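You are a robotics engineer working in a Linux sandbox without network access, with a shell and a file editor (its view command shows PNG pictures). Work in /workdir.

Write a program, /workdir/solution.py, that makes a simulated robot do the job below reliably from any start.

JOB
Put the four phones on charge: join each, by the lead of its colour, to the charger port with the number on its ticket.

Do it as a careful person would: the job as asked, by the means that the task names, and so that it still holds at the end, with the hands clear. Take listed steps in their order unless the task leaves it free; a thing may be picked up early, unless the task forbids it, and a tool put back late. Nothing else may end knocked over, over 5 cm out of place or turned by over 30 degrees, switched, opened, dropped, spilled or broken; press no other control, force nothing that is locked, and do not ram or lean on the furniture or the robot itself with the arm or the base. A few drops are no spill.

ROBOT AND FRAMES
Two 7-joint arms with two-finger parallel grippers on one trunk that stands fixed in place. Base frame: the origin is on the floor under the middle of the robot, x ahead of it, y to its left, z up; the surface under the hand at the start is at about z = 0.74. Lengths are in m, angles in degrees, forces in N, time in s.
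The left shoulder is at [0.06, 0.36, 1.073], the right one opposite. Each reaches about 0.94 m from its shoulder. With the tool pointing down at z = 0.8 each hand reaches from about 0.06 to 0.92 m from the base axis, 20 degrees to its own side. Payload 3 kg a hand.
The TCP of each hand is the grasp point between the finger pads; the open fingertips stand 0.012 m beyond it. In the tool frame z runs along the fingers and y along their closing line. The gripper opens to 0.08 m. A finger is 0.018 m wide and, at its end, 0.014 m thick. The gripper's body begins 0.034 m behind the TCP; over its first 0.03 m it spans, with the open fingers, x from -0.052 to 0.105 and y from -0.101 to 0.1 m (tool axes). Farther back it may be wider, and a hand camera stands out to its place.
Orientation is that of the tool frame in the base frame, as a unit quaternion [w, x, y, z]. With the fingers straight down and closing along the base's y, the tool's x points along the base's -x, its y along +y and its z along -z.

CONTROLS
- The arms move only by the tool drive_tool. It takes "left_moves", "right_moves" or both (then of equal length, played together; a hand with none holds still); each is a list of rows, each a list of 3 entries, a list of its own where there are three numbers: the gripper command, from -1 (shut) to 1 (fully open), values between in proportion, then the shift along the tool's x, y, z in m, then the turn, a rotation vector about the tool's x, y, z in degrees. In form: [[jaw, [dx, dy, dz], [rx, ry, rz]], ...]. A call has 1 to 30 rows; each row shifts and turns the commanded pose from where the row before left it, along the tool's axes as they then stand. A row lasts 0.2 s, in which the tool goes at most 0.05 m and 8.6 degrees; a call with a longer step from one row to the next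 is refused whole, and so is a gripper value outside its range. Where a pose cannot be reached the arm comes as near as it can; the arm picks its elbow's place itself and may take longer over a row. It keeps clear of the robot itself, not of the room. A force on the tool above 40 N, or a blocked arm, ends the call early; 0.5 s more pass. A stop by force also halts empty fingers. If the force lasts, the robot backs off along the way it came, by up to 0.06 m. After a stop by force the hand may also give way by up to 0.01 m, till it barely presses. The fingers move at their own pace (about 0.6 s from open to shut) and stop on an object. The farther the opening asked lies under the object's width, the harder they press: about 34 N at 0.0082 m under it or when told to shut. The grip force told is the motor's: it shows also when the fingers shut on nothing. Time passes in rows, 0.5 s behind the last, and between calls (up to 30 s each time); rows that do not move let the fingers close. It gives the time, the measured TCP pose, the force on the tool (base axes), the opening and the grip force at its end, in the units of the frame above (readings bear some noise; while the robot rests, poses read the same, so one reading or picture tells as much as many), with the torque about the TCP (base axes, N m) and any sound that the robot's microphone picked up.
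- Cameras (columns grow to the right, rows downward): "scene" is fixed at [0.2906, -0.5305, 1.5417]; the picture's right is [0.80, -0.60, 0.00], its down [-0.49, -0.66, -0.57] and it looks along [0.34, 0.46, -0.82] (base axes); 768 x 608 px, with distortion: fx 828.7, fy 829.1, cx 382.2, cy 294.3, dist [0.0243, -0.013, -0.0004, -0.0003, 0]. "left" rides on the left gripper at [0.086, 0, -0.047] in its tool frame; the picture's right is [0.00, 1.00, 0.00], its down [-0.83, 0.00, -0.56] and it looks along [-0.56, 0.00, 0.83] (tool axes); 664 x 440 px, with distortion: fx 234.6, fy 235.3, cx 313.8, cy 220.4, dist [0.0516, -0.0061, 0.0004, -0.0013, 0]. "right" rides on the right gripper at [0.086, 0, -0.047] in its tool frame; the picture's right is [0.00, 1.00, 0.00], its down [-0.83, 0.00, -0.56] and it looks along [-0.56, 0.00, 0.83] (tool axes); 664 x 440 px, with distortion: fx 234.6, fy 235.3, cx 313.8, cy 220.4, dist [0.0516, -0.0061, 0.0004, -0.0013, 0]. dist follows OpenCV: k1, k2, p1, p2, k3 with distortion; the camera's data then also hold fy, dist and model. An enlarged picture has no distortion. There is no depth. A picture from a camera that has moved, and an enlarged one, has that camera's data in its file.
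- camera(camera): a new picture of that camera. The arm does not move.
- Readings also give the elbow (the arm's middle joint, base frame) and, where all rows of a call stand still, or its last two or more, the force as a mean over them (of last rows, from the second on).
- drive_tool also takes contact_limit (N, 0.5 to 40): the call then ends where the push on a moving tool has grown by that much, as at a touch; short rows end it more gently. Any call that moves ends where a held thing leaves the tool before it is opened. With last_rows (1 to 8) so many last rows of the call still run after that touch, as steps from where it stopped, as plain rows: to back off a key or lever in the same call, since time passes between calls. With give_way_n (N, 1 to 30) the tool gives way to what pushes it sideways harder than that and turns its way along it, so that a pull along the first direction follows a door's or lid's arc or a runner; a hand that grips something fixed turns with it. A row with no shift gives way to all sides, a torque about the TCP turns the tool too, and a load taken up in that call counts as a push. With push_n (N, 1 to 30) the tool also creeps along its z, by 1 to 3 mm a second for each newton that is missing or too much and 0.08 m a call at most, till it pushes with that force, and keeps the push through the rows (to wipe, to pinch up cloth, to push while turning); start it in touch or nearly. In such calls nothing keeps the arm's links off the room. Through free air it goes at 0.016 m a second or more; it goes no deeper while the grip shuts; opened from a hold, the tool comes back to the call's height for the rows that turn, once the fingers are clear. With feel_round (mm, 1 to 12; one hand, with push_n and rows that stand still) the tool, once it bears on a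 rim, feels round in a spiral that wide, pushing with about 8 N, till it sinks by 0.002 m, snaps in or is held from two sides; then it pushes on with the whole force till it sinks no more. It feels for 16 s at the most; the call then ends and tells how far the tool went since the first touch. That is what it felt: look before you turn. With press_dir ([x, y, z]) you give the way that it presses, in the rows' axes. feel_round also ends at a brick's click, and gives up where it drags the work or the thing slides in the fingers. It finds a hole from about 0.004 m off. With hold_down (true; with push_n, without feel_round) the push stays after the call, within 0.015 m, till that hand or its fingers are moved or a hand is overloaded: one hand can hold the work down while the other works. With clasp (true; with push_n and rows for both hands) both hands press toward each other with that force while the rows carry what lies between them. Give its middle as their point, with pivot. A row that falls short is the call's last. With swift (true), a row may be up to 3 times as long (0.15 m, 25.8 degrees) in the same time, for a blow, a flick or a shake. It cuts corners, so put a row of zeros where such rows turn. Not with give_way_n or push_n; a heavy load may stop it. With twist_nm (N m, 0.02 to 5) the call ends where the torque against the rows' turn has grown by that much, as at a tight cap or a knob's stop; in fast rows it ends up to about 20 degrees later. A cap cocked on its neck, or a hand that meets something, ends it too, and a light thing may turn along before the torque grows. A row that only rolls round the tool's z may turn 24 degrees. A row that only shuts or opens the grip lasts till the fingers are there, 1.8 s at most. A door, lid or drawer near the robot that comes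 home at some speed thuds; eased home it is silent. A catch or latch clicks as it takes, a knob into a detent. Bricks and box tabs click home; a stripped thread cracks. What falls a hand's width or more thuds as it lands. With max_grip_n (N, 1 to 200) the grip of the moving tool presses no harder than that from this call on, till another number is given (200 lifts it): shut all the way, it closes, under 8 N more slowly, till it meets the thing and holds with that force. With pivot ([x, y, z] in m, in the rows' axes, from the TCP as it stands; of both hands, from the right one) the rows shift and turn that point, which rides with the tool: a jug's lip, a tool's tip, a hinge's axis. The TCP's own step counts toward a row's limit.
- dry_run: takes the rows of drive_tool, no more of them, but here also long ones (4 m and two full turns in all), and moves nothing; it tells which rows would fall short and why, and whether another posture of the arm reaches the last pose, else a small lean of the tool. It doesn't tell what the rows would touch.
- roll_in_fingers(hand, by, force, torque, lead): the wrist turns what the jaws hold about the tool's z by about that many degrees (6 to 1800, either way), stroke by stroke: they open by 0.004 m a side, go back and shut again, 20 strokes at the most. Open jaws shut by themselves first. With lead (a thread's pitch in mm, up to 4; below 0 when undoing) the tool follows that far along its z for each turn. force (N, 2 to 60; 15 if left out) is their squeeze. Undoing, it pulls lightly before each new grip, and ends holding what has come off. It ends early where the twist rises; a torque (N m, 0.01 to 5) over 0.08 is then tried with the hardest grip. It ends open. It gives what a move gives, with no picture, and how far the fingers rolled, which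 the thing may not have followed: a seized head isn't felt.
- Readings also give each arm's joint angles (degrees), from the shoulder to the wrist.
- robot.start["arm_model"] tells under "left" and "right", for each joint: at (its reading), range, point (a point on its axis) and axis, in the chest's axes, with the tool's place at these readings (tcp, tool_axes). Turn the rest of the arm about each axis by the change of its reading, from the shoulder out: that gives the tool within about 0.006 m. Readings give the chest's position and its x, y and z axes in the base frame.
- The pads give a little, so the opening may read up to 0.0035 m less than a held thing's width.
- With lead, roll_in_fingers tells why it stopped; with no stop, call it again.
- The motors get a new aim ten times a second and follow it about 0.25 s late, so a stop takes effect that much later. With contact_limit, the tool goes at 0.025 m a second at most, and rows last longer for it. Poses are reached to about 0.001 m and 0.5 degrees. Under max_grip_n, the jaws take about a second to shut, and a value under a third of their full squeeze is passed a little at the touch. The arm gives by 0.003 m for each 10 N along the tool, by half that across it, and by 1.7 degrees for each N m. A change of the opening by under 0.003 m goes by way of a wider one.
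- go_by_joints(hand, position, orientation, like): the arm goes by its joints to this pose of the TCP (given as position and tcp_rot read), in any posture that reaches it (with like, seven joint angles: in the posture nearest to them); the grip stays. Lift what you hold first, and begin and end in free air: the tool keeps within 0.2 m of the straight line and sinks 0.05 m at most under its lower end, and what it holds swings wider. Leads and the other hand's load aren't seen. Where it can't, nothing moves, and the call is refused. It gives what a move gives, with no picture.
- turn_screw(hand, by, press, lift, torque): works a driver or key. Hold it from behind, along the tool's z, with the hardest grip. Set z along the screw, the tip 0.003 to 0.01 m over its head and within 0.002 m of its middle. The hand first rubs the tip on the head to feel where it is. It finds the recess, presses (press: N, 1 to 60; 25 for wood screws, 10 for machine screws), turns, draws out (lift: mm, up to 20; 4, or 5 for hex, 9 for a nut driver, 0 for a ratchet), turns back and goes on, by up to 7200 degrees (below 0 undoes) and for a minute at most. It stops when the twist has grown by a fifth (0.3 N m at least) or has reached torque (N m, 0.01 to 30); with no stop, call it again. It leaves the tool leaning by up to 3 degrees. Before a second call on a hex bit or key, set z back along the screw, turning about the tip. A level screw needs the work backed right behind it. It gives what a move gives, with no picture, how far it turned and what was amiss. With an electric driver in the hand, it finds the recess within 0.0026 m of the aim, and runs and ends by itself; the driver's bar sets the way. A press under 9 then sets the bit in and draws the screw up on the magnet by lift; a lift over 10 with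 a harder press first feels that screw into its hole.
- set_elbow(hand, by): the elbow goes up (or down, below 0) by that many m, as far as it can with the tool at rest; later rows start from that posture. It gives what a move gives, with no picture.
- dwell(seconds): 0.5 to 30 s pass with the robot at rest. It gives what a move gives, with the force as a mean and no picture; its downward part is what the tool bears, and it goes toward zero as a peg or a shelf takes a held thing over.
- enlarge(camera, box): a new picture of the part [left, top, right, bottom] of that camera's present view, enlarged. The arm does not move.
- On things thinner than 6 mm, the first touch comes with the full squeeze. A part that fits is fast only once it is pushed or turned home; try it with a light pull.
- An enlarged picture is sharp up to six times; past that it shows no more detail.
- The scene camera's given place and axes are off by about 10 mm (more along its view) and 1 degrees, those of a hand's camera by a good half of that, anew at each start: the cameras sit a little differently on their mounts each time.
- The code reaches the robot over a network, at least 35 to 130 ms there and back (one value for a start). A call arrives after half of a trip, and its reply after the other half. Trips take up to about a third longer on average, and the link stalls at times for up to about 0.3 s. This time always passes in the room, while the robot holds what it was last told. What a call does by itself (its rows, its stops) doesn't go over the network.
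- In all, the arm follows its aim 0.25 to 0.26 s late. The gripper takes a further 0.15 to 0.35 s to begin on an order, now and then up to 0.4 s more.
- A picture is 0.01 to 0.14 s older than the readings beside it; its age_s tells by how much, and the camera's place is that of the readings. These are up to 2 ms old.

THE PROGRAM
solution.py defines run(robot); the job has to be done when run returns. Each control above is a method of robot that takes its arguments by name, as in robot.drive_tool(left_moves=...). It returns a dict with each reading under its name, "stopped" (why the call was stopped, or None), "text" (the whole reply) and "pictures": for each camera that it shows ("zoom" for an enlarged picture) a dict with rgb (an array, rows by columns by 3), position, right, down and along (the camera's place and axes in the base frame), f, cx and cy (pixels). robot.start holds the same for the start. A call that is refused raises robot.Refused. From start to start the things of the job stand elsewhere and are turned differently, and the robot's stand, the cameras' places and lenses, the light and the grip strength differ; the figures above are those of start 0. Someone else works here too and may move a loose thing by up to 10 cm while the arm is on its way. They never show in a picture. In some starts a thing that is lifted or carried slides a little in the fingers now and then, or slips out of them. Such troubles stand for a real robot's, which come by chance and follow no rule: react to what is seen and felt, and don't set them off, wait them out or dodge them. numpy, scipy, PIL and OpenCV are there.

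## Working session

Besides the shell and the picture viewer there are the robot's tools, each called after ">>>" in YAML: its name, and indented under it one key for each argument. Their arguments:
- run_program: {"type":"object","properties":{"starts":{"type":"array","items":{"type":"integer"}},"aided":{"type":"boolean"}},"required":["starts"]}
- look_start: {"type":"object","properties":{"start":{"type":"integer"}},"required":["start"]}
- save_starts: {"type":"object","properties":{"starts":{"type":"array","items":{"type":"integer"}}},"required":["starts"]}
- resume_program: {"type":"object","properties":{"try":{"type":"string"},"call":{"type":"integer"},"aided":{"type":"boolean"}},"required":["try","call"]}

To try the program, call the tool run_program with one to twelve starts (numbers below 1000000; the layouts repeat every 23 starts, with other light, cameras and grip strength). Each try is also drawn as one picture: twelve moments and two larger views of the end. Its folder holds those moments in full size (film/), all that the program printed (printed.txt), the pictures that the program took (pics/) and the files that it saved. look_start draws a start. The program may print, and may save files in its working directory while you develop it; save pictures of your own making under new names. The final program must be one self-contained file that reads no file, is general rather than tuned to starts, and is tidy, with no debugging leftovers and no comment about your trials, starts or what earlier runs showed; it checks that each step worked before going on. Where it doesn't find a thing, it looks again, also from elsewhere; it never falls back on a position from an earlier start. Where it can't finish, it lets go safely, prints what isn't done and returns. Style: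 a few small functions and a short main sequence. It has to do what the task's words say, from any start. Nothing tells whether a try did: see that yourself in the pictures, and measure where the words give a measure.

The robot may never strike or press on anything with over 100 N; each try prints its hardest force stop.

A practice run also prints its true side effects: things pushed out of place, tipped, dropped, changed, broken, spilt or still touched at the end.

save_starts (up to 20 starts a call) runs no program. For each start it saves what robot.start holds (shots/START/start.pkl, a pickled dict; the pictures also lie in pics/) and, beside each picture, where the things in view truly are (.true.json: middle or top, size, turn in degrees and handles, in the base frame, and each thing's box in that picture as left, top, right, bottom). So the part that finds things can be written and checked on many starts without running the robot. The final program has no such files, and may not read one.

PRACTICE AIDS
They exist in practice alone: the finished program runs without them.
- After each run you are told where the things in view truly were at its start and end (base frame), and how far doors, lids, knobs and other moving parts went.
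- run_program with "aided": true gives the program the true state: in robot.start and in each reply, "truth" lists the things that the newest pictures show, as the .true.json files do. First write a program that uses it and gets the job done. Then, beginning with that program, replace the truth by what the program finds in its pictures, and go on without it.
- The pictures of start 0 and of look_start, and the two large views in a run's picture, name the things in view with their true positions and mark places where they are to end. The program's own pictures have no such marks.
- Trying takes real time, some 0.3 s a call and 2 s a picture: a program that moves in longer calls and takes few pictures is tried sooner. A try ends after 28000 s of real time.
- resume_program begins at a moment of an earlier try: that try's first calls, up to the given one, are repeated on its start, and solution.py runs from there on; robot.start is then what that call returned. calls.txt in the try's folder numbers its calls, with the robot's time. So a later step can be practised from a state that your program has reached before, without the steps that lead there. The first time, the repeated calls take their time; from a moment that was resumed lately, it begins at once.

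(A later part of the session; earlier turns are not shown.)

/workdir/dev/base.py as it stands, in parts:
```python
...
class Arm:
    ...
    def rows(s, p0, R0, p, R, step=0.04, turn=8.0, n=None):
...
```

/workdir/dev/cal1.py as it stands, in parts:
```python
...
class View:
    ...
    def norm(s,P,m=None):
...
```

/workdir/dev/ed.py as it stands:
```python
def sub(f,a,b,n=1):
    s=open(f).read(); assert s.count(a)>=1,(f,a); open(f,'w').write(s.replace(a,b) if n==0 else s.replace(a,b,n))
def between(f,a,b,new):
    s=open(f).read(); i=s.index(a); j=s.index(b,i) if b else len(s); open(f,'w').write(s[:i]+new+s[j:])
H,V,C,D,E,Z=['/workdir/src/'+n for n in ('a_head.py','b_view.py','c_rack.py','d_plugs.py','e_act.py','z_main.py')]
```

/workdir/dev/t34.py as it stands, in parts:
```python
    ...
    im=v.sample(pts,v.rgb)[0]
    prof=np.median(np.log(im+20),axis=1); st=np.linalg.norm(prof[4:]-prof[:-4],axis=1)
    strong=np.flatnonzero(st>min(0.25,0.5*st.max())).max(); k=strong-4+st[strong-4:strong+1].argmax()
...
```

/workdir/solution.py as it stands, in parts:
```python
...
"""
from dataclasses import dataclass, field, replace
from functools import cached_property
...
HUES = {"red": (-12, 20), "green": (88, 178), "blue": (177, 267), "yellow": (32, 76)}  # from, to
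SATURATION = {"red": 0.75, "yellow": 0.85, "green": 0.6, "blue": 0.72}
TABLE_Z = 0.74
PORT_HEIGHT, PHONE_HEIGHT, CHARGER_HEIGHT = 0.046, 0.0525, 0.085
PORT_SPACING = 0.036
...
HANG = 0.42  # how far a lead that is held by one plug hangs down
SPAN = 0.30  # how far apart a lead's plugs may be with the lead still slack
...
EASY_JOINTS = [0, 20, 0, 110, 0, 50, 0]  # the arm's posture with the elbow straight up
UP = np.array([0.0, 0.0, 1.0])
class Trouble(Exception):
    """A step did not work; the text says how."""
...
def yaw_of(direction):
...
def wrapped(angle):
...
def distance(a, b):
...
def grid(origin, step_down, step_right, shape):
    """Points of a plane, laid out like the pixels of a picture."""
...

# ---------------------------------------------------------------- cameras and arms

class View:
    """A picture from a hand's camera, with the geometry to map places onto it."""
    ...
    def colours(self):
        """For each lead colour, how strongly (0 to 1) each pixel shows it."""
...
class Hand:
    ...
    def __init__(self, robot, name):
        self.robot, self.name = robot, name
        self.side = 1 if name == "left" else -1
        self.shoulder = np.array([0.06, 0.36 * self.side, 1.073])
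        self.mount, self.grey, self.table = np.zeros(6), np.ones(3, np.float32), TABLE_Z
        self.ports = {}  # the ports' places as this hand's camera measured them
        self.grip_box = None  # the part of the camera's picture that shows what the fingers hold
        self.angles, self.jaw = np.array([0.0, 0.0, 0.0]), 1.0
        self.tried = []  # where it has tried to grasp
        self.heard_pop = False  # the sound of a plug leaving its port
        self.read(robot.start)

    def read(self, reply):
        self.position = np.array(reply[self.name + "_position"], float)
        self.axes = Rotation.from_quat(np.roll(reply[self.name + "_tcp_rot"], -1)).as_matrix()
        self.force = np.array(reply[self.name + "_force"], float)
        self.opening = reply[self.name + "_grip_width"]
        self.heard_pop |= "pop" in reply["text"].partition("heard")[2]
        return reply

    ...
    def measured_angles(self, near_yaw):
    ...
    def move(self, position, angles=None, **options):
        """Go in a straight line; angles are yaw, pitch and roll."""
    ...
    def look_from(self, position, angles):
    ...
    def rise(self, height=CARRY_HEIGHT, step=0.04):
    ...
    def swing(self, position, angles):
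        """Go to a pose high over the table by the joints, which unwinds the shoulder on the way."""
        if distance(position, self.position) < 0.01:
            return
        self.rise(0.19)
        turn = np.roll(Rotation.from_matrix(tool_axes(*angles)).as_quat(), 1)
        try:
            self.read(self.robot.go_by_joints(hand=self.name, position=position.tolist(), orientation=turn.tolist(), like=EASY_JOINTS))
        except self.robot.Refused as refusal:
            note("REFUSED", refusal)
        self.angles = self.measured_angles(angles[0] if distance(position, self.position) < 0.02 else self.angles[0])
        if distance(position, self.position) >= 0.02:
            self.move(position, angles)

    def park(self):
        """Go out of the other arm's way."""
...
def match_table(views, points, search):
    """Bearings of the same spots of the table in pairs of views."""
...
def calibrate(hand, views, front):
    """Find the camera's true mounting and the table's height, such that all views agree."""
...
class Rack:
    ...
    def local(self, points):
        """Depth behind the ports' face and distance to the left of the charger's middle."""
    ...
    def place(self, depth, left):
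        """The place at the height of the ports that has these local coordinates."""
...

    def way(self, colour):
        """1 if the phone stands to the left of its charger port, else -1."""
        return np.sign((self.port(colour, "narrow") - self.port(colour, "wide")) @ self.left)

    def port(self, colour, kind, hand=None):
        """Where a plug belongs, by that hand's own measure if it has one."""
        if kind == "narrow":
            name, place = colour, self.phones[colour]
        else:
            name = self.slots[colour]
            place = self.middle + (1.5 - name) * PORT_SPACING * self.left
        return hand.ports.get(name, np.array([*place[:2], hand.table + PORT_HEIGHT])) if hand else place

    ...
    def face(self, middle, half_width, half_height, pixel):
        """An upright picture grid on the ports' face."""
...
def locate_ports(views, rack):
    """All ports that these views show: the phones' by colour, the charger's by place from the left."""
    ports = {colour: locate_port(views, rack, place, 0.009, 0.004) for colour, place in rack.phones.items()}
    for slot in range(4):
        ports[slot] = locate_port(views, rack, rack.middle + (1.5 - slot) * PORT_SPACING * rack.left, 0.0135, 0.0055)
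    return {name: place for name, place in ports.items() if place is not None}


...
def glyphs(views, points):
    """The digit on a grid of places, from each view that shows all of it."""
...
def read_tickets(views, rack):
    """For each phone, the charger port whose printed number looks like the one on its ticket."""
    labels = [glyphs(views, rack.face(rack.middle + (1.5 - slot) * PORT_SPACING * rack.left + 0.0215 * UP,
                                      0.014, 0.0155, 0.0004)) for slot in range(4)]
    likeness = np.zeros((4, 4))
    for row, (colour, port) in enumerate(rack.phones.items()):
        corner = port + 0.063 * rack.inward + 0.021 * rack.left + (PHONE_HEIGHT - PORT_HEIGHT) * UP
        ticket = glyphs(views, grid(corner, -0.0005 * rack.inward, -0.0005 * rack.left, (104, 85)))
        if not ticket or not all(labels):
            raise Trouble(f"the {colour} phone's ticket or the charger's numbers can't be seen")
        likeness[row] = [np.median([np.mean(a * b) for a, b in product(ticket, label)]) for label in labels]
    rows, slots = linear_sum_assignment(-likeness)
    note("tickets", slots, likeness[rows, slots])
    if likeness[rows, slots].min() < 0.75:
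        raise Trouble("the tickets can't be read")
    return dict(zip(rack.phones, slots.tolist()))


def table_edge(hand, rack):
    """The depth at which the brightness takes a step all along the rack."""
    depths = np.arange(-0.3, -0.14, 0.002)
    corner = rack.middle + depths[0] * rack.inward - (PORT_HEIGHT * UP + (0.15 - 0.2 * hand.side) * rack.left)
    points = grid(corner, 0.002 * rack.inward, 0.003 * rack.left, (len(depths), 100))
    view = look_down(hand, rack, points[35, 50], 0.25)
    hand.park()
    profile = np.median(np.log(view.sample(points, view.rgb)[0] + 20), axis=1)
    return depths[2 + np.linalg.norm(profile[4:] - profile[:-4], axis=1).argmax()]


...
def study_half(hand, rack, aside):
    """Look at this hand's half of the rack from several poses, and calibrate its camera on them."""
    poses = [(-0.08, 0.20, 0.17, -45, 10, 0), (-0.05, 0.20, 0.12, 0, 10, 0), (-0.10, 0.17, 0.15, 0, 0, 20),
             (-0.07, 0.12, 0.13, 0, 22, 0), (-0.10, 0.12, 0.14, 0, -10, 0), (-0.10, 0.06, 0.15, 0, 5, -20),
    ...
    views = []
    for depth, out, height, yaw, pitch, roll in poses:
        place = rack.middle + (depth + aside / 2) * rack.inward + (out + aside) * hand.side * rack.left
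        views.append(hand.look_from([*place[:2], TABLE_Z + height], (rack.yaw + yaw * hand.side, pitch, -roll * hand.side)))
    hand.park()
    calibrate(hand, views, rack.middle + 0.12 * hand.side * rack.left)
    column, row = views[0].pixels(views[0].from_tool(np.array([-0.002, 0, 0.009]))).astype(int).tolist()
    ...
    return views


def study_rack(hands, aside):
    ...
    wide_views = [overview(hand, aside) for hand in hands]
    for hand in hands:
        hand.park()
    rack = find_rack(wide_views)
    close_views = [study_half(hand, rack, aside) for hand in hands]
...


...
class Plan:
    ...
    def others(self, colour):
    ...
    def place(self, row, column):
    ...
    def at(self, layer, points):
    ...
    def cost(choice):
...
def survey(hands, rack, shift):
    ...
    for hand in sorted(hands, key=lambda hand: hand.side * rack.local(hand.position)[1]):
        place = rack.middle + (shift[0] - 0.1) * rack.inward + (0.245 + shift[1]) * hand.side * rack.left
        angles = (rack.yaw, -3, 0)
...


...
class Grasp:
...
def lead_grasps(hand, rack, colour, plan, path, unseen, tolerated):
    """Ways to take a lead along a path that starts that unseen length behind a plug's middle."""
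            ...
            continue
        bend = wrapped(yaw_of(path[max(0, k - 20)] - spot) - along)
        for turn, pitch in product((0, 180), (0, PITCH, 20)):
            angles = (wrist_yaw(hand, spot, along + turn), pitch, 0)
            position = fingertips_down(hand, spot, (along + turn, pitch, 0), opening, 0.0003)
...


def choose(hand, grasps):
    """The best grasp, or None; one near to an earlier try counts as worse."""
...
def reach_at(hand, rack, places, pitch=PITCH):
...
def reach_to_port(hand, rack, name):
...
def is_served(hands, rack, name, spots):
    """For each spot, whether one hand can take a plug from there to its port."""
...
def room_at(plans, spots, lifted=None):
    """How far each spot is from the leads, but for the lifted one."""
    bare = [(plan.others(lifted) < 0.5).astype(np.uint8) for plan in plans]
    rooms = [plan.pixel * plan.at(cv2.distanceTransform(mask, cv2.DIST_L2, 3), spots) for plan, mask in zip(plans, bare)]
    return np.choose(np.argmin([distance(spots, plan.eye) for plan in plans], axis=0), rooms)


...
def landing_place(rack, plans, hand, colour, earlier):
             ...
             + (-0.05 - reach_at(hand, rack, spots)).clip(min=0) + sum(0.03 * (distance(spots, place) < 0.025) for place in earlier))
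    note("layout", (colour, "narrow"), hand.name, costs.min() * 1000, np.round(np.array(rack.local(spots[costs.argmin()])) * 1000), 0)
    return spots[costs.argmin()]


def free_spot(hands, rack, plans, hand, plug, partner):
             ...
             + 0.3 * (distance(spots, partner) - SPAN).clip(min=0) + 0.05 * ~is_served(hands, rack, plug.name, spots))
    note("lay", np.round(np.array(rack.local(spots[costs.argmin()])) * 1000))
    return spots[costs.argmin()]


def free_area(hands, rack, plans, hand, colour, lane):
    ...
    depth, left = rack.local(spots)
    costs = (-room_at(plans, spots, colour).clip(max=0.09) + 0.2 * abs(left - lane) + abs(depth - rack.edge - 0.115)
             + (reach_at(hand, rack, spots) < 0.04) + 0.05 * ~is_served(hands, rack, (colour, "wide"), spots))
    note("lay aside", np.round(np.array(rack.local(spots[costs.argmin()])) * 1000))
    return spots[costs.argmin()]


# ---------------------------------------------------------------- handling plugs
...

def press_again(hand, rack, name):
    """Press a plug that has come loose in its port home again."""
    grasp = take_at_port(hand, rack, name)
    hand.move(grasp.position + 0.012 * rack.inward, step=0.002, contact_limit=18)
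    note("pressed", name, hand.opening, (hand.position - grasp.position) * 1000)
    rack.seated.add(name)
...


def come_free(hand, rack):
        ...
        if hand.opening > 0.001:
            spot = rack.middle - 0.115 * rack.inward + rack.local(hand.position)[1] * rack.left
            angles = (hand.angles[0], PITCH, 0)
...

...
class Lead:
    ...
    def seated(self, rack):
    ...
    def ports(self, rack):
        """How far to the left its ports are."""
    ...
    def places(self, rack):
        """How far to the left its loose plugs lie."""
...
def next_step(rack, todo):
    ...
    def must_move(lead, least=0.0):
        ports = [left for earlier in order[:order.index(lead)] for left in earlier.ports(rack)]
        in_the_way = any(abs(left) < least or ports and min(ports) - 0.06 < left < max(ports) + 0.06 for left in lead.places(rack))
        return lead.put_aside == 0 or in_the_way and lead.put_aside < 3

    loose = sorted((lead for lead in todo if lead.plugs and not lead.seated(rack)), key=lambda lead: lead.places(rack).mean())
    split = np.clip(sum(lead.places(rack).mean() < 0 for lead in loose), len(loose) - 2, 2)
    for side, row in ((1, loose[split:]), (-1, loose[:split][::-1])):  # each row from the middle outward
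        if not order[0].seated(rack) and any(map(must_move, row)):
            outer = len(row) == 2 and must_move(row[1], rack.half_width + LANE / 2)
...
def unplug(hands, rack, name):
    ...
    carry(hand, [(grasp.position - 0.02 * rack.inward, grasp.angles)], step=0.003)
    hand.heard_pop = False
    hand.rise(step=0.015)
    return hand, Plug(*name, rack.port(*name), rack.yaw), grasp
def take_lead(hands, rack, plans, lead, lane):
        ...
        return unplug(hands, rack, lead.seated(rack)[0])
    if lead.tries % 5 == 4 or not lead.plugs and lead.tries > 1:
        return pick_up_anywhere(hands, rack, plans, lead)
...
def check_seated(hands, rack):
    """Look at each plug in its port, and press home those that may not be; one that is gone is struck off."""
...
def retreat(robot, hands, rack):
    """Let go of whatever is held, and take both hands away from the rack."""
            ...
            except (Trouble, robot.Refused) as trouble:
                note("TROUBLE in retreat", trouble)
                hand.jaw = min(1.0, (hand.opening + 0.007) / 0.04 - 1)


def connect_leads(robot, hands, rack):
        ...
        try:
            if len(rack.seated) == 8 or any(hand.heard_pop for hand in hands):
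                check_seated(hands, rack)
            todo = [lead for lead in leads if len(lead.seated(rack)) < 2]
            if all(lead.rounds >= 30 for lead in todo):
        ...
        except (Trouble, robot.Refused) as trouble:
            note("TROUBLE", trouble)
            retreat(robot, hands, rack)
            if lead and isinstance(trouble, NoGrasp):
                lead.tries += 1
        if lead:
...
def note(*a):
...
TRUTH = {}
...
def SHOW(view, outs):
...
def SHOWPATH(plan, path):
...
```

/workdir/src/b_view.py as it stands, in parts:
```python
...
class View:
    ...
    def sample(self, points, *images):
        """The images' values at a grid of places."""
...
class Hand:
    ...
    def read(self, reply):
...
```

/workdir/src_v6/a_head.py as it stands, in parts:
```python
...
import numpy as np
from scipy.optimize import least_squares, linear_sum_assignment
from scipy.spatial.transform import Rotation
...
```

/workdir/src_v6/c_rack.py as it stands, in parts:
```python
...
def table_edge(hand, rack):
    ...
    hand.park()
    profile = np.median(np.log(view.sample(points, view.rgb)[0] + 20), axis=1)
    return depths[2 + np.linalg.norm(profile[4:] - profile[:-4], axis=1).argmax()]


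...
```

View /workdir/dev/g.png

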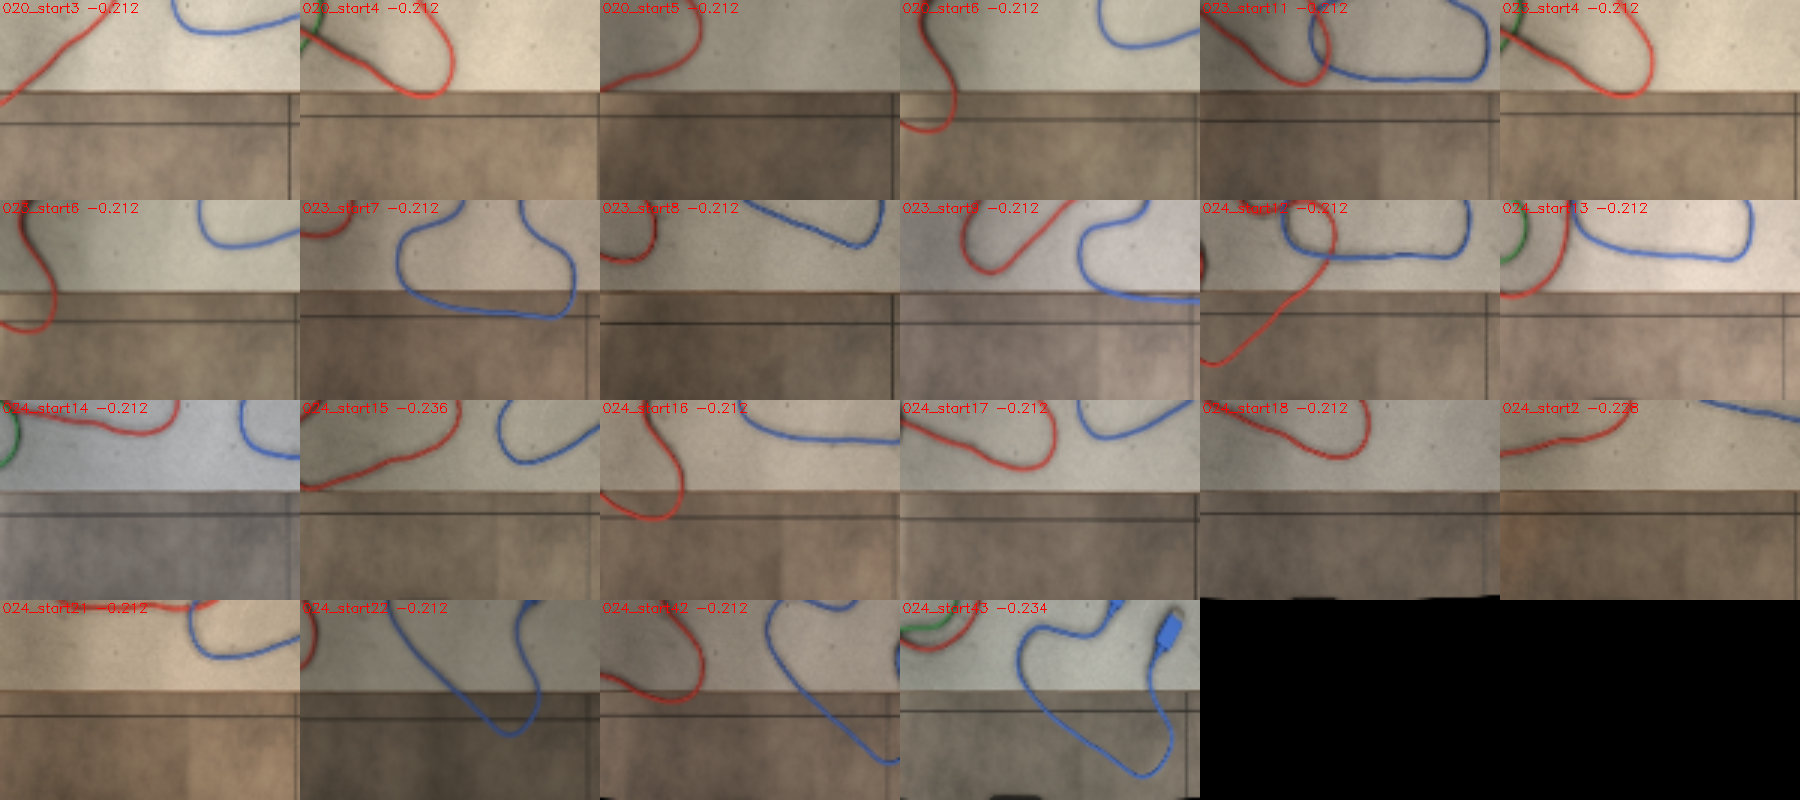

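```bash
cd /workdir && python - <<'E'
exec(open('dev/ed.py').read())
sub(H,"from scipy.optimize","from scipy.ndimage import median_filter\nfrom scipy.optimize")
sub(C,"""    profile = np.median(np.log(view.sample(points, view.rgb)[0] + 20), axis=1)
""","""    profile = np.median(np.log(view.sample(points, view.rgb)[0] + 20), axis=1)
    profile = median_filter(profile, (13, 1))  # without thin lines, such as leads or joints in the floor
""")
s=open('dev/t34.py').read()
s=s.replace("prof=np.median(np.log(im+20),axis=1);","prof=median_filter(np.median(np.log(im+20),axis=1),(13,1));").replace("    strong=","    o=np.argsort(-st); print(round(depths[2+o[0]],3),st[o[0]].round(2),max(st[j] for j in o if abs(j-o[0])>4).round(2),end=' | ')\n    strong=")
open('dev/t34.py','w').write(s)
E
python dev/t34.py
```

```text
-0.212 0.74 0.11 | -0.212 0.66 0.03 | -0.216 0.78 0.03 | -0.214 0.71 0.09 | -0.21 0.42 0.05 | -0.212 0.64 0.04 | -0.214 0.71 0.09 | -0.216 0.68 0.05 | -0.216 0.7 0.03 | -0.214 0.53 0.05 | -0.216 0.62 0.1 | -0.216 0.64 0.06 | -0.214 0.67 0.04 | -0.214 0.53 0.1 | -0.214 0.63 0.06 | -0.214 0.76 0.04 | -0.216 0.74 0.05 | -0.216 0.69 0.06 | -0.216 0.64 0.21 | -0.216 0.75 0.04 | -0.216 0.51 0.04 | -0.216 0.7 0.06 | 
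```

```bash
cd /workdir && python - <<'E'
exec(open('dev/ed.py').read())
sub(C,"return depths[2 + np.linalg.norm(profile[4:] - profile[:-4], axis=1).argmax()]","return depths[1 + np.linalg.norm(profile[2:] - profile[:-2], axis=1).argmax()]")
s=open('dev/t34.py').read()
s=s.replace("prof[4:]-prof[:-4]","prof[2:]-prof[:-2]").replace("depths[2+o[0]]","depths[1+o[0]]")
open('dev/t34.py','w').write(s)
E
python dev/t34.py
```

```text
-0.214 0.74 0.09 | -0.214 0.62 0.02 | -0.214 0.78 0.03 | -0.214 0.69 0.06 | -0.212 0.34 0.05 | -0.214 0.61 0.03 | -0.214 0.71 0.07 | -0.214 0.67 0.04 | -0.214 0.69 0.03 | -0.214 0.49 0.04 | -0.214 0.61 0.06 | -0.214 0.63 0.05 | -0.214 0.66 0.03 | -0.214 0.51 0.09 | -0.214 0.62 0.06 | -0.214 0.76 0.03 | -0.214 0.74 0.04 | -0.214 0.69 0.05 | -0.214 0.63 0.17 | -0.214 0.74 0.03 | -0.214 0.5 0.04 | -0.214 0.69 0.05 | 
```

```bash
cd /workdir && python - <<'E'
exec(open('dev/ed.py').read())
# noises
sub(V,"""        self.heard_pop = False  # the sound of a plug leaving its port
""","""        self.noises = set()  # heard since the last check: a plug that leaves its port pops, one that falls thuds
""")
sub(V,"""        self.heard_pop |= "pop" in reply["text"].partition("heard")[2]
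""","""        self.noises |= {noise for noise in ("pop", "thud") if noise in reply["text"].partition("heard")[2]}
""")
sub(V,"""        try:
            self.read(self.robot.go_by_joints(hand=self.name, position=position.tolist(), orientation=turn.tolist(), like=EASY_JOINTS))
        except self.robot.Refused as refusal:
            note("REFUSED", refusal)
        self.angles = self.measured_angles(angles[0] if distance(position, self.position) < 0.02 else self.angles[0])
        if distance(position, self.position) >= 0.02:
            self.move(position, angles)
""","""        with suppress(self.robot.Refused):
            self.read(self.robot.go_by_joints(hand=self.name, position=position.tolist(), orientation=turn.tolist(),
                                              like=EASY_JOINTS))
        if distance(position, self.position) < 0.02:
            self.angles = self.measured_angles(angles[0])
        else:
            self.move(position, angles)
""")
sub(H,"from dataclasses","from contextlib import suppress\nfrom dataclasses")
sub(Z,"    hand.heard_pop = False\n    hand.rise(step=0.015)","    hand.noises.discard(\"pop\")\n    hand.rise(step=0.015)")
sub(Z,"""    for hand in hands:
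        hand.heard_pop = False
""","""    for hand in hands:
        hand.noises.clear()
""")
sub(Z,"min(ports) - 0.06 < left < max(ports) + 0.06","min(ports) - 0.045 < left < max(ports) + 0.045")
sub(Z,"""            if len(rack.seated) == 8 or any(hand.heard_pop for hand in hands):
                check_seated(hands, rack)
""","""            noises = hands[0].noises | hands[1].noises
            if noises:
                print(f"Checking the plugs after a {' and a '.join(sorted(noises))}.")
            if noises or len(rack.seated) == 8:
                check_seated(hands, rack)
""")
sub(Z,"""            note("TROUBLE", trouble)
            retreat(robot, hands, rack)
""","""            note("TROUBLE", trouble)
            print(f"Trying again: {trouble}.")
            retreat(robot, hands, rack)
""")
sub(Z,"""            note("TROUBLE", trouble)
            retreat(robot, hands, None)
""","""            note("TROUBLE", trouble)
            print(f"Looking again: {trouble}.")
            retreat(robot, hands, None)
""")
sub(Z,"""                note("TROUBLE in retreat", trouble)
""","""                note("TROUBLE in retreat", trouble)
                print(f"Letting go on the spot: {trouble}.")
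""")
E
cat > fin.sh <<'E'
#!/bin/sh
# clean build: src without the debug lines
cat src/*.py | grep -vE '^\s*(note\(|SHOW\(|SHOWPATH\(|_STATE\[)' > solution.py; python3 -c "import ast;ast.parse(open('solution.py').read())"
E
sh fin.sh; wc -l solution.py; awk 'length>120' solution.py | wc -l; awk 'length>130 {print FNR": "length}' solution.py
```

```text
1355 solution.py
18
917: 133
1017: 131
1155: 133
1212: 131
```

```bash
cd /workdir && for f in src/*.py; do awk -v f=$f 'length>120 && $0 !~ /^ *(note|SHOW)/ {print f":"FNR": "$0}' $f; done
```

```text
src/b_view.py:57:         return {name: np.clip(vivid / SATURATION[name] / 0.6 - 0.45, 0, 1) * np.clip(inside[name] / 5, 0, 1) for name in HUES}
src/b_view.py:116:             rows += [[self.jaw, (shift @ a / count).tolist(), Rotation.from_matrix(a.T @ b).as_rotvec(degrees=True).tolist()]
src/c_rack.py:37:         points = grid(np.array([front[0] - 0.24, front[1] - 0.27, hand.table]), [0.001, 0, 0], [0, 0.001, 0], (245, 540))
src/c_rack.py:113:         return np.max([top * ((depth > d0 - margin) & (depth < d1 + margin) & (left > l0 - margin) & (left < l1 + margin))
src/c_rack.py:263:         views.append(hand.look_from([*place[:2], TABLE_Z + height], (rack.yaw + yaw * hand.side, pitch, -roll * hand.side)))
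src/e_act.py:103:                 yield Grasp(position, angles, opening, (0.001, 0.0056 if ahead > 0.036 else 0.008), angles[0] - turn + bend,
src/e_act.py:109:     return min(grasps, key=lambda grasp: grasp.cost + 12 * sum(distance(grasp.position, place) < 0.009 for place in hand.tried),
src/e_act.py:125:     return np.any([(reach_at(hand, rack, spots) > 0.04) & (reach_to_port(hand, rack, name) > 0.018) for hand in hands], axis=0)
src/e_act.py:138:     rooms = [plan.pixel * plan.at(cv2.distanceTransform(mask, cv2.DIST_L2, 3), spots) for plan, mask in zip(plans, bare)]
src/e_act.py:150:     costs = (-room_at(plans, spots, colour).clip(max=0.045) + 0.4 * distance(spots[:, :2], ideal[:2]) + (0.07 - gaps).clip(min=0)
src/e_act.py:151:              + (-0.05 - reach_at(hand, rack, spots)).clip(min=0) + sum(0.03 * (distance(spots, place) < 0.025) for place in earlier))
src/e_act.py:159:     costs = (-room_at(plans, spots).clip(max=0.04) + 0.4 * (0.115 - gaps).clip(min=0) + 0.03 * distance(spots, plug.place)
src/e_act.py:257:     length, here = max(HANG - grasp.ahead, grasp.ahead), rack.middle - 0.1 * rack.inward + rack.local(hand.position)[1] * rack.left
src/z_main.py:33:         in_the_way = any(abs(left) < least or ports and min(ports) - 0.045 < left < max(ports) + 0.045 for left in lead.places(rack))
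src/z_main.py:36:     loose = sorted((lead for lead in todo if lead.plugs and not lead.seated(rack)), key=lambda lead: lead.places(rack).mean())
src/z_main.py:84:     near = np.any([plan.at(cv2.dilate(plan.colours[lead.colour], np.ones((11, 11))), spots) > 0.9 for plan in plans], axis=0)
src/z_main.py:91:     grasp = choose(hand, [grasp for path in paths for grasp in lead_grasps(hand, rack, lead.colour, plan, path, 0.08, lead.tries)])
src/z_main.py:109:         return min(room_at(plans, plug.place[None], lead.colour)[0], 0.02) + (plug.kind == "wide") * (0.008 if lane else 1)
```

```bash
cd /workdir && python - <<'E'
exec(open('dev/ed.py').read())
sub(V,"""        return {name: np.clip(vivid / SATURATION[name] / 0.6 - 0.45, 0, 1) * np.clip(inside[name] / 5, 0, 1) for name in HUES}
""","""        return {name: np.clip(vivid / SATURATION[name] / 0.6 - 0.45, 0, 1) * np.clip(inside[name] / 5, 0, 1)
                for name in HUES}
""")
sub(V,"""            rows += [[self.jaw, (shift @ a / count).tolist(), Rotation.from_matrix(a.T @ b).as_rotvec(degrees=True).tolist()]
                     for a, b in zip(poses, poses[1:])]
""","""            for before, after in zip(poses, poses[1:]):
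                twist = Rotation.from_matrix(before.T @ after).as_rotvec(degrees=True)
                rows.append([self.jaw, (shift @ before / count).tolist(), twist.tolist()])
""")
sub(C,"""        points = grid(np.array([front[0] - 0.24, front[1] - 0.27, hand.table]), [0.001, 0, 0], [0, 0.001, 0], (245, 540))
        matches = match_table(views, points, search)
""","""        corner = np.array([front[0] - 0.24, front[1] - 0.27, hand.table])
        matches = match_table(views, grid(corner, [0.001, 0, 0], [0, 0.001, 0], (245, 540)), search)
""")
sub(C,"""        return np.max([top * ((depth > d0 - margin) & (depth < d1 + margin) & (left > l0 - margin) & (left < l1 + margin))
""","""        return np.max([top * (np.max([d0 - depth, depth - d1, l0 - left, left - l1], axis=0) < margin)
""")
sub(C,"""        place = rack.middle + (depth + aside / 2) * rack.inward + (out + aside) * hand.side * rack.left
        views.append(hand.look_from([*place[:2], TABLE_Z + height], (rack.yaw + yaw * hand.side, pitch, -roll * hand.side)))
""","""        place = rack.place(depth + aside / 2, (out + aside) * hand.side)
        angles = (rack.yaw + yaw * hand.side, pitch, -roll * hand.side)
        views.append(hand.look_from([*place[:2], TABLE_Z + height], angles))
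""")
sub(C,"calibrate(hand, views, rack.middle + 0.12 * hand.side * rack.left)","calibrate(hand, views, rack.place(0, 0.12 * hand.side))")
sub(C,"""            place = self.middle + (1.5 - name) * PORT_SPACING * self.left
""","""            place = self.charger_port(name)
""")
sub(C,"""    def way(self, colour):""","""    def charger_port(self, slot):
        return self.place(0, (1.5 - slot) * PORT_SPACING)

    def way(self, colour):""")
sub(C,"rack.middle + (1.5 - slot) * PORT_SPACING * rack.left, 0.0135","rack.charger_port(slot), 0.0135")
sub(C,"""    labels = [glyphs(views, rack.face(rack.middle + (1.5 - slot) * PORT_SPACING * rack.left + 0.0215 * UP,
                                      0.014, 0.0155, 0.0004)) for slot in range(4)]
""","""    labels = [glyphs(views, rack.face(rack.charger_port(slot) + 0.0215 * UP, 0.014, 0.0155, 0.0004))
              for slot in range(4)]
""")
sub(C,"corner = rack.middle + depths[0] * rack.inward - (PORT_HEIGHT * UP + (0.15 - 0.2 * hand.side) * rack.left)","corner = rack.place(depths[0], 0.2 * hand.side - 0.15) - PORT_HEIGHT * UP")
sub(D,"place = rack.middle + (shift[0] - 0.1) * rack.inward + (0.245 + shift[1]) * hand.side * rack.left","place = rack.place(shift[0] - 0.1, (0.245 + shift[1]) * hand.side)")
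sub(E,"""                yield Grasp(position, angles, opening, (0.001, 0.0056 if ahead > 0.036 else 0.008), angles[0] - turn + bend,
                            ahead, None, cost)
""","""                yield Grasp(position, angles, opening, widths, angles[0] - turn + bend, ahead, None, cost)
""")
sub(E,"""        bend = wrapped(yaw_of(path[max(0, k - 20)] - spot) - along)
""","""        bend = wrapped(yaw_of(path[max(0, k - 20)] - spot) - along)
        widths = (0.001, 0.0056 if ahead > 0.036 else 0.008)  # near the plug, the fingers may meet its sleeve
""")
between(E,"    return min(grasps, key=lambda grasp: grasp.cost + 12","\n\n# ------",'''    def cost(grasp):
        return grasp.cost + 12 * sum(distance(grasp.position, place) < 0.009 for place in hand.tried)

    return min(grasps, key=cost, default=None)
''')
sub(E,"""    return np.any([(reach_at(hand, rack, spots) > 0.04) & (reach_to_port(hand, rack, name) > 0.018) for hand in hands], axis=0)
""","""    return np.any([(reach_at(hand, rack, spots) > 0.04) & (reach_to_port(hand, rack, name) > 0.018)
                   for hand in hands], axis=0)
""")
sub(E,"""    bare = [(plan.others(lifted) < 0.5).astype(np.uint8) for plan in plans]
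    rooms = [plan.pixel * plan.at(cv2.distanceTransform(mask, cv2.DIST_L2, 3), spots) for plan, mask in zip(plans, bare)]
""","""    rooms = []
    for plan in plans:
        bare = (plan.others(lifted) < 0.5).astype(np.uint8)
        rooms.append(plan.pixel * plan.at(cv2.distanceTransform(bare, cv2.DIST_L2, 3), spots))
""")
between(E,"    costs = (-room_at(plans, spots, colour).clip(max=0.045)",'    note("layout"','''    costs = (-room_at(plans, spots, colour).clip(max=0.045)
             + 0.4 * distance(spots[:, :2], ideal[:2])
             + (0.07 - gaps).clip(min=0)
             + (-0.05 - reach_at(hand, rack, spots)).clip(min=0)
             + sum(0.03 * (distance(spots, place) < 0.025) for place in earlier))
''')
between(E,"    costs = (-room_at(plans, spots).clip(max=0.04)",'    note("lay",','''    costs = (-room_at(plans, spots).clip(max=0.04)
             + 0.03 * distance(spots, plug.place)
             + 0.4 * (0.115 - gaps).clip(min=0)
             + 0.2 * (rack.edge + 0.09 - rack.local(spots)[0]).clip(min=0)
             + 0.3 * (distance(spots, partner) - SPAN).clip(min=0)
             + (reach_at(hand, rack, spots) < 0.04)
             + 0.05 * ~is_served(hands, rack, plug.name, spots))
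''')
between(E,"    costs = (-room_at(plans, spots, colour).clip(max=0.09)",'    note("lay aside",','''    costs = (-room_at(plans, spots, colour).clip(max=0.09)
             + 0.2 * abs(left - lane)
             + abs(depth - rack.edge - 0.115)
             + (reach_at(hand, rack, spots) < 0.04)
             + 0.05 * ~is_served(hands, rack, (colour, "wide"), spots))
''')
sub(E,"    length, here = max(HANG - grasp.ahead, grasp.ahead), rack.middle - 0.1 * rack.inward + rack.local(hand.position)[1] * rack.left\n",
"    length, here = max(HANG - grasp.ahead, grasp.ahead), rack.place(-0.1, rack.local(hand.position)[1])\n")
sub(E,"spot = rack.middle - 0.115 * rack.inward + rack.local(hand.position)[1] * rack.left","spot = rack.place(-0.115, rack.local(hand.position)[1])")
between(Z,"        ports = [left for earlier in order","    split = ",'''        ports = [left for earlier in order[:order.index(lead)] for left in earlier.ports(rack)]
        low, high = min(ports, default=np.inf) - 0.045, max(ports, default=-np.inf) + 0.045
        in_the_way = any(abs(left) < least or low < left < high for left in lead.places(rack))
        return lead.put_aside == 0 or (in_the_way and lead.put_aside < 3)

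    loose = [lead for lead in todo if lead.plugs and not lead.seated(rack)]
    loose.sort(key=lambda lead: lead.places(rack).mean())
''')
sub(Z,"""    near = np.any([plan.at(cv2.dilate(plan.colours[lead.colour], np.ones((11, 11))), spots) > 0.9 for plan in plans], axis=0)
""","""    near = np.any([plan.at(cv2.dilate(plan.colours[lead.colour], np.ones((11, 11))), spots) > 0.9
                   for plan in plans], axis=0)
""")
sub(Z,"""    grasp = choose(hand, [grasp for path in paths for grasp in lead_grasps(hand, rack, lead.colour, plan, path, 0.08, lead.tries)])
""","""    grasp = choose(hand, [grasp for path in paths
                          for grasp in lead_grasps(hand, rack, lead.colour, plan, path, 0.08, lead.tries)])
""")
sub(Z,"""        return min(room_at(plans, plug.place[None], lead.colour)[0], 0.02) + (plug.kind == "wide") * (0.008 if lane else 1)
""","""        room = min(room_at(plans, plug.place[None], lead.colour)[0], 0.02)
        return room + (plug.kind == "wide") * (0.008 if lane else 1)
""")
sub(Z,"if lead.tries % 5 == 4 or not lead.plugs and lead.tries > 1:","if lead.tries % 5 == 4 or (not lead.plugs and lead.tries > 1):")
sub(E,"""    hand.move(grasp.position + 0.012 * rack.inward, step=0.002, contact_limit=18)
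    note("pressed\"""","""    if not hand.move(grasp.position + 0.012 * rack.inward, step=0.002, contact_limit=18)["stopped"]:
        raise Trouble("the plug did not come up against its port")
    note("pressed\"""")
sub(Z,"""            press_again(hand, rack, name)
""","""            print(f"Pressing the {name[1]} {name[0]} plug home again.")
            press_again(hand, rack, name)
""")
E
sh fin.sh; awk 'length>120' solution.py | wc -l
python - <<'E'
import ast,builtins
src=open('/workdir/solution.py').read(); t=ast.parse(src)
names=[n.id for n in ast.walk(t) if isinstance(n,ast.Name) and isinstance(n.ctx,ast.Load)]; attrs=[n.attr for n in ast.walk(t) if isinstance(n,ast.Attribute)]
for n in ast.walk(t):
    if isinstance(n,(ast.FunctionDef,ast.ClassDef)) and n.name not in names+attrs and not n.name.startswith('__'): print('unused def',n.name)
    if isinstance(n,ast.FunctionDef):
        loads={x.id for x in ast.walk(n) if isinstance(x,ast.Name) and isinstance(x.ctx,ast.Load)}
        for x in ast.walk(n):
            if isinstance(x,ast.Name) and isinstance(x.ctx,ast.Store) and x.id not in loads and x.id!='_': print('unused var',n.name,x.id)
            if isinstance(x,ast.ExceptHandler) and x.name and x.name not in loads: print('unused exc',n.name)
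        for a in n.args.args:
            if a.arg not in loads: print('unused arg',n.name,a.arg)
        if n.end_lineno-n.lineno>26: print('long',n.name,n.end_lineno-n.lineno)
    if isinstance(n,(ast.Import,ast.ImportFrom)):
        for a in n.names:
            if (a.asname or a.name) not in names: print('unused import',a.name)
for n in t.body:
    if isinstance(n,ast.Assign):
        for x in ast.walk(n.targets[0]):
            if isinstance(x,ast.Name) and x.id not in names: print('unused const',x.id)
defined={x.id for x in ast.walk(t) if isinstance(x,ast.Name) and isinstance(x.ctx,ast.Store)}|{n.name for n in ast.walk(t) if isinstance(n,(ast.FunctionDef,ast.ClassDef,ast.ExceptHandler))}|{a.arg for a in ast.walk(t) if isinstance(a,ast.arg)}|{a.asname or a.name for a in ast.walk(t) if isinstance(a,ast.alias)}|set(dir(builtins))
print('undefined',set(names)-defined)
E
```

```text
0
long see_hold 30
long connect_leads 29
unused def run
undefined set()
```

```bash
cd /workdir && rm -rf src_v7 && cp -r src src_v7; grep -c "note(\|TRUTH\|SHOW" solution.py
```

```text
0
```

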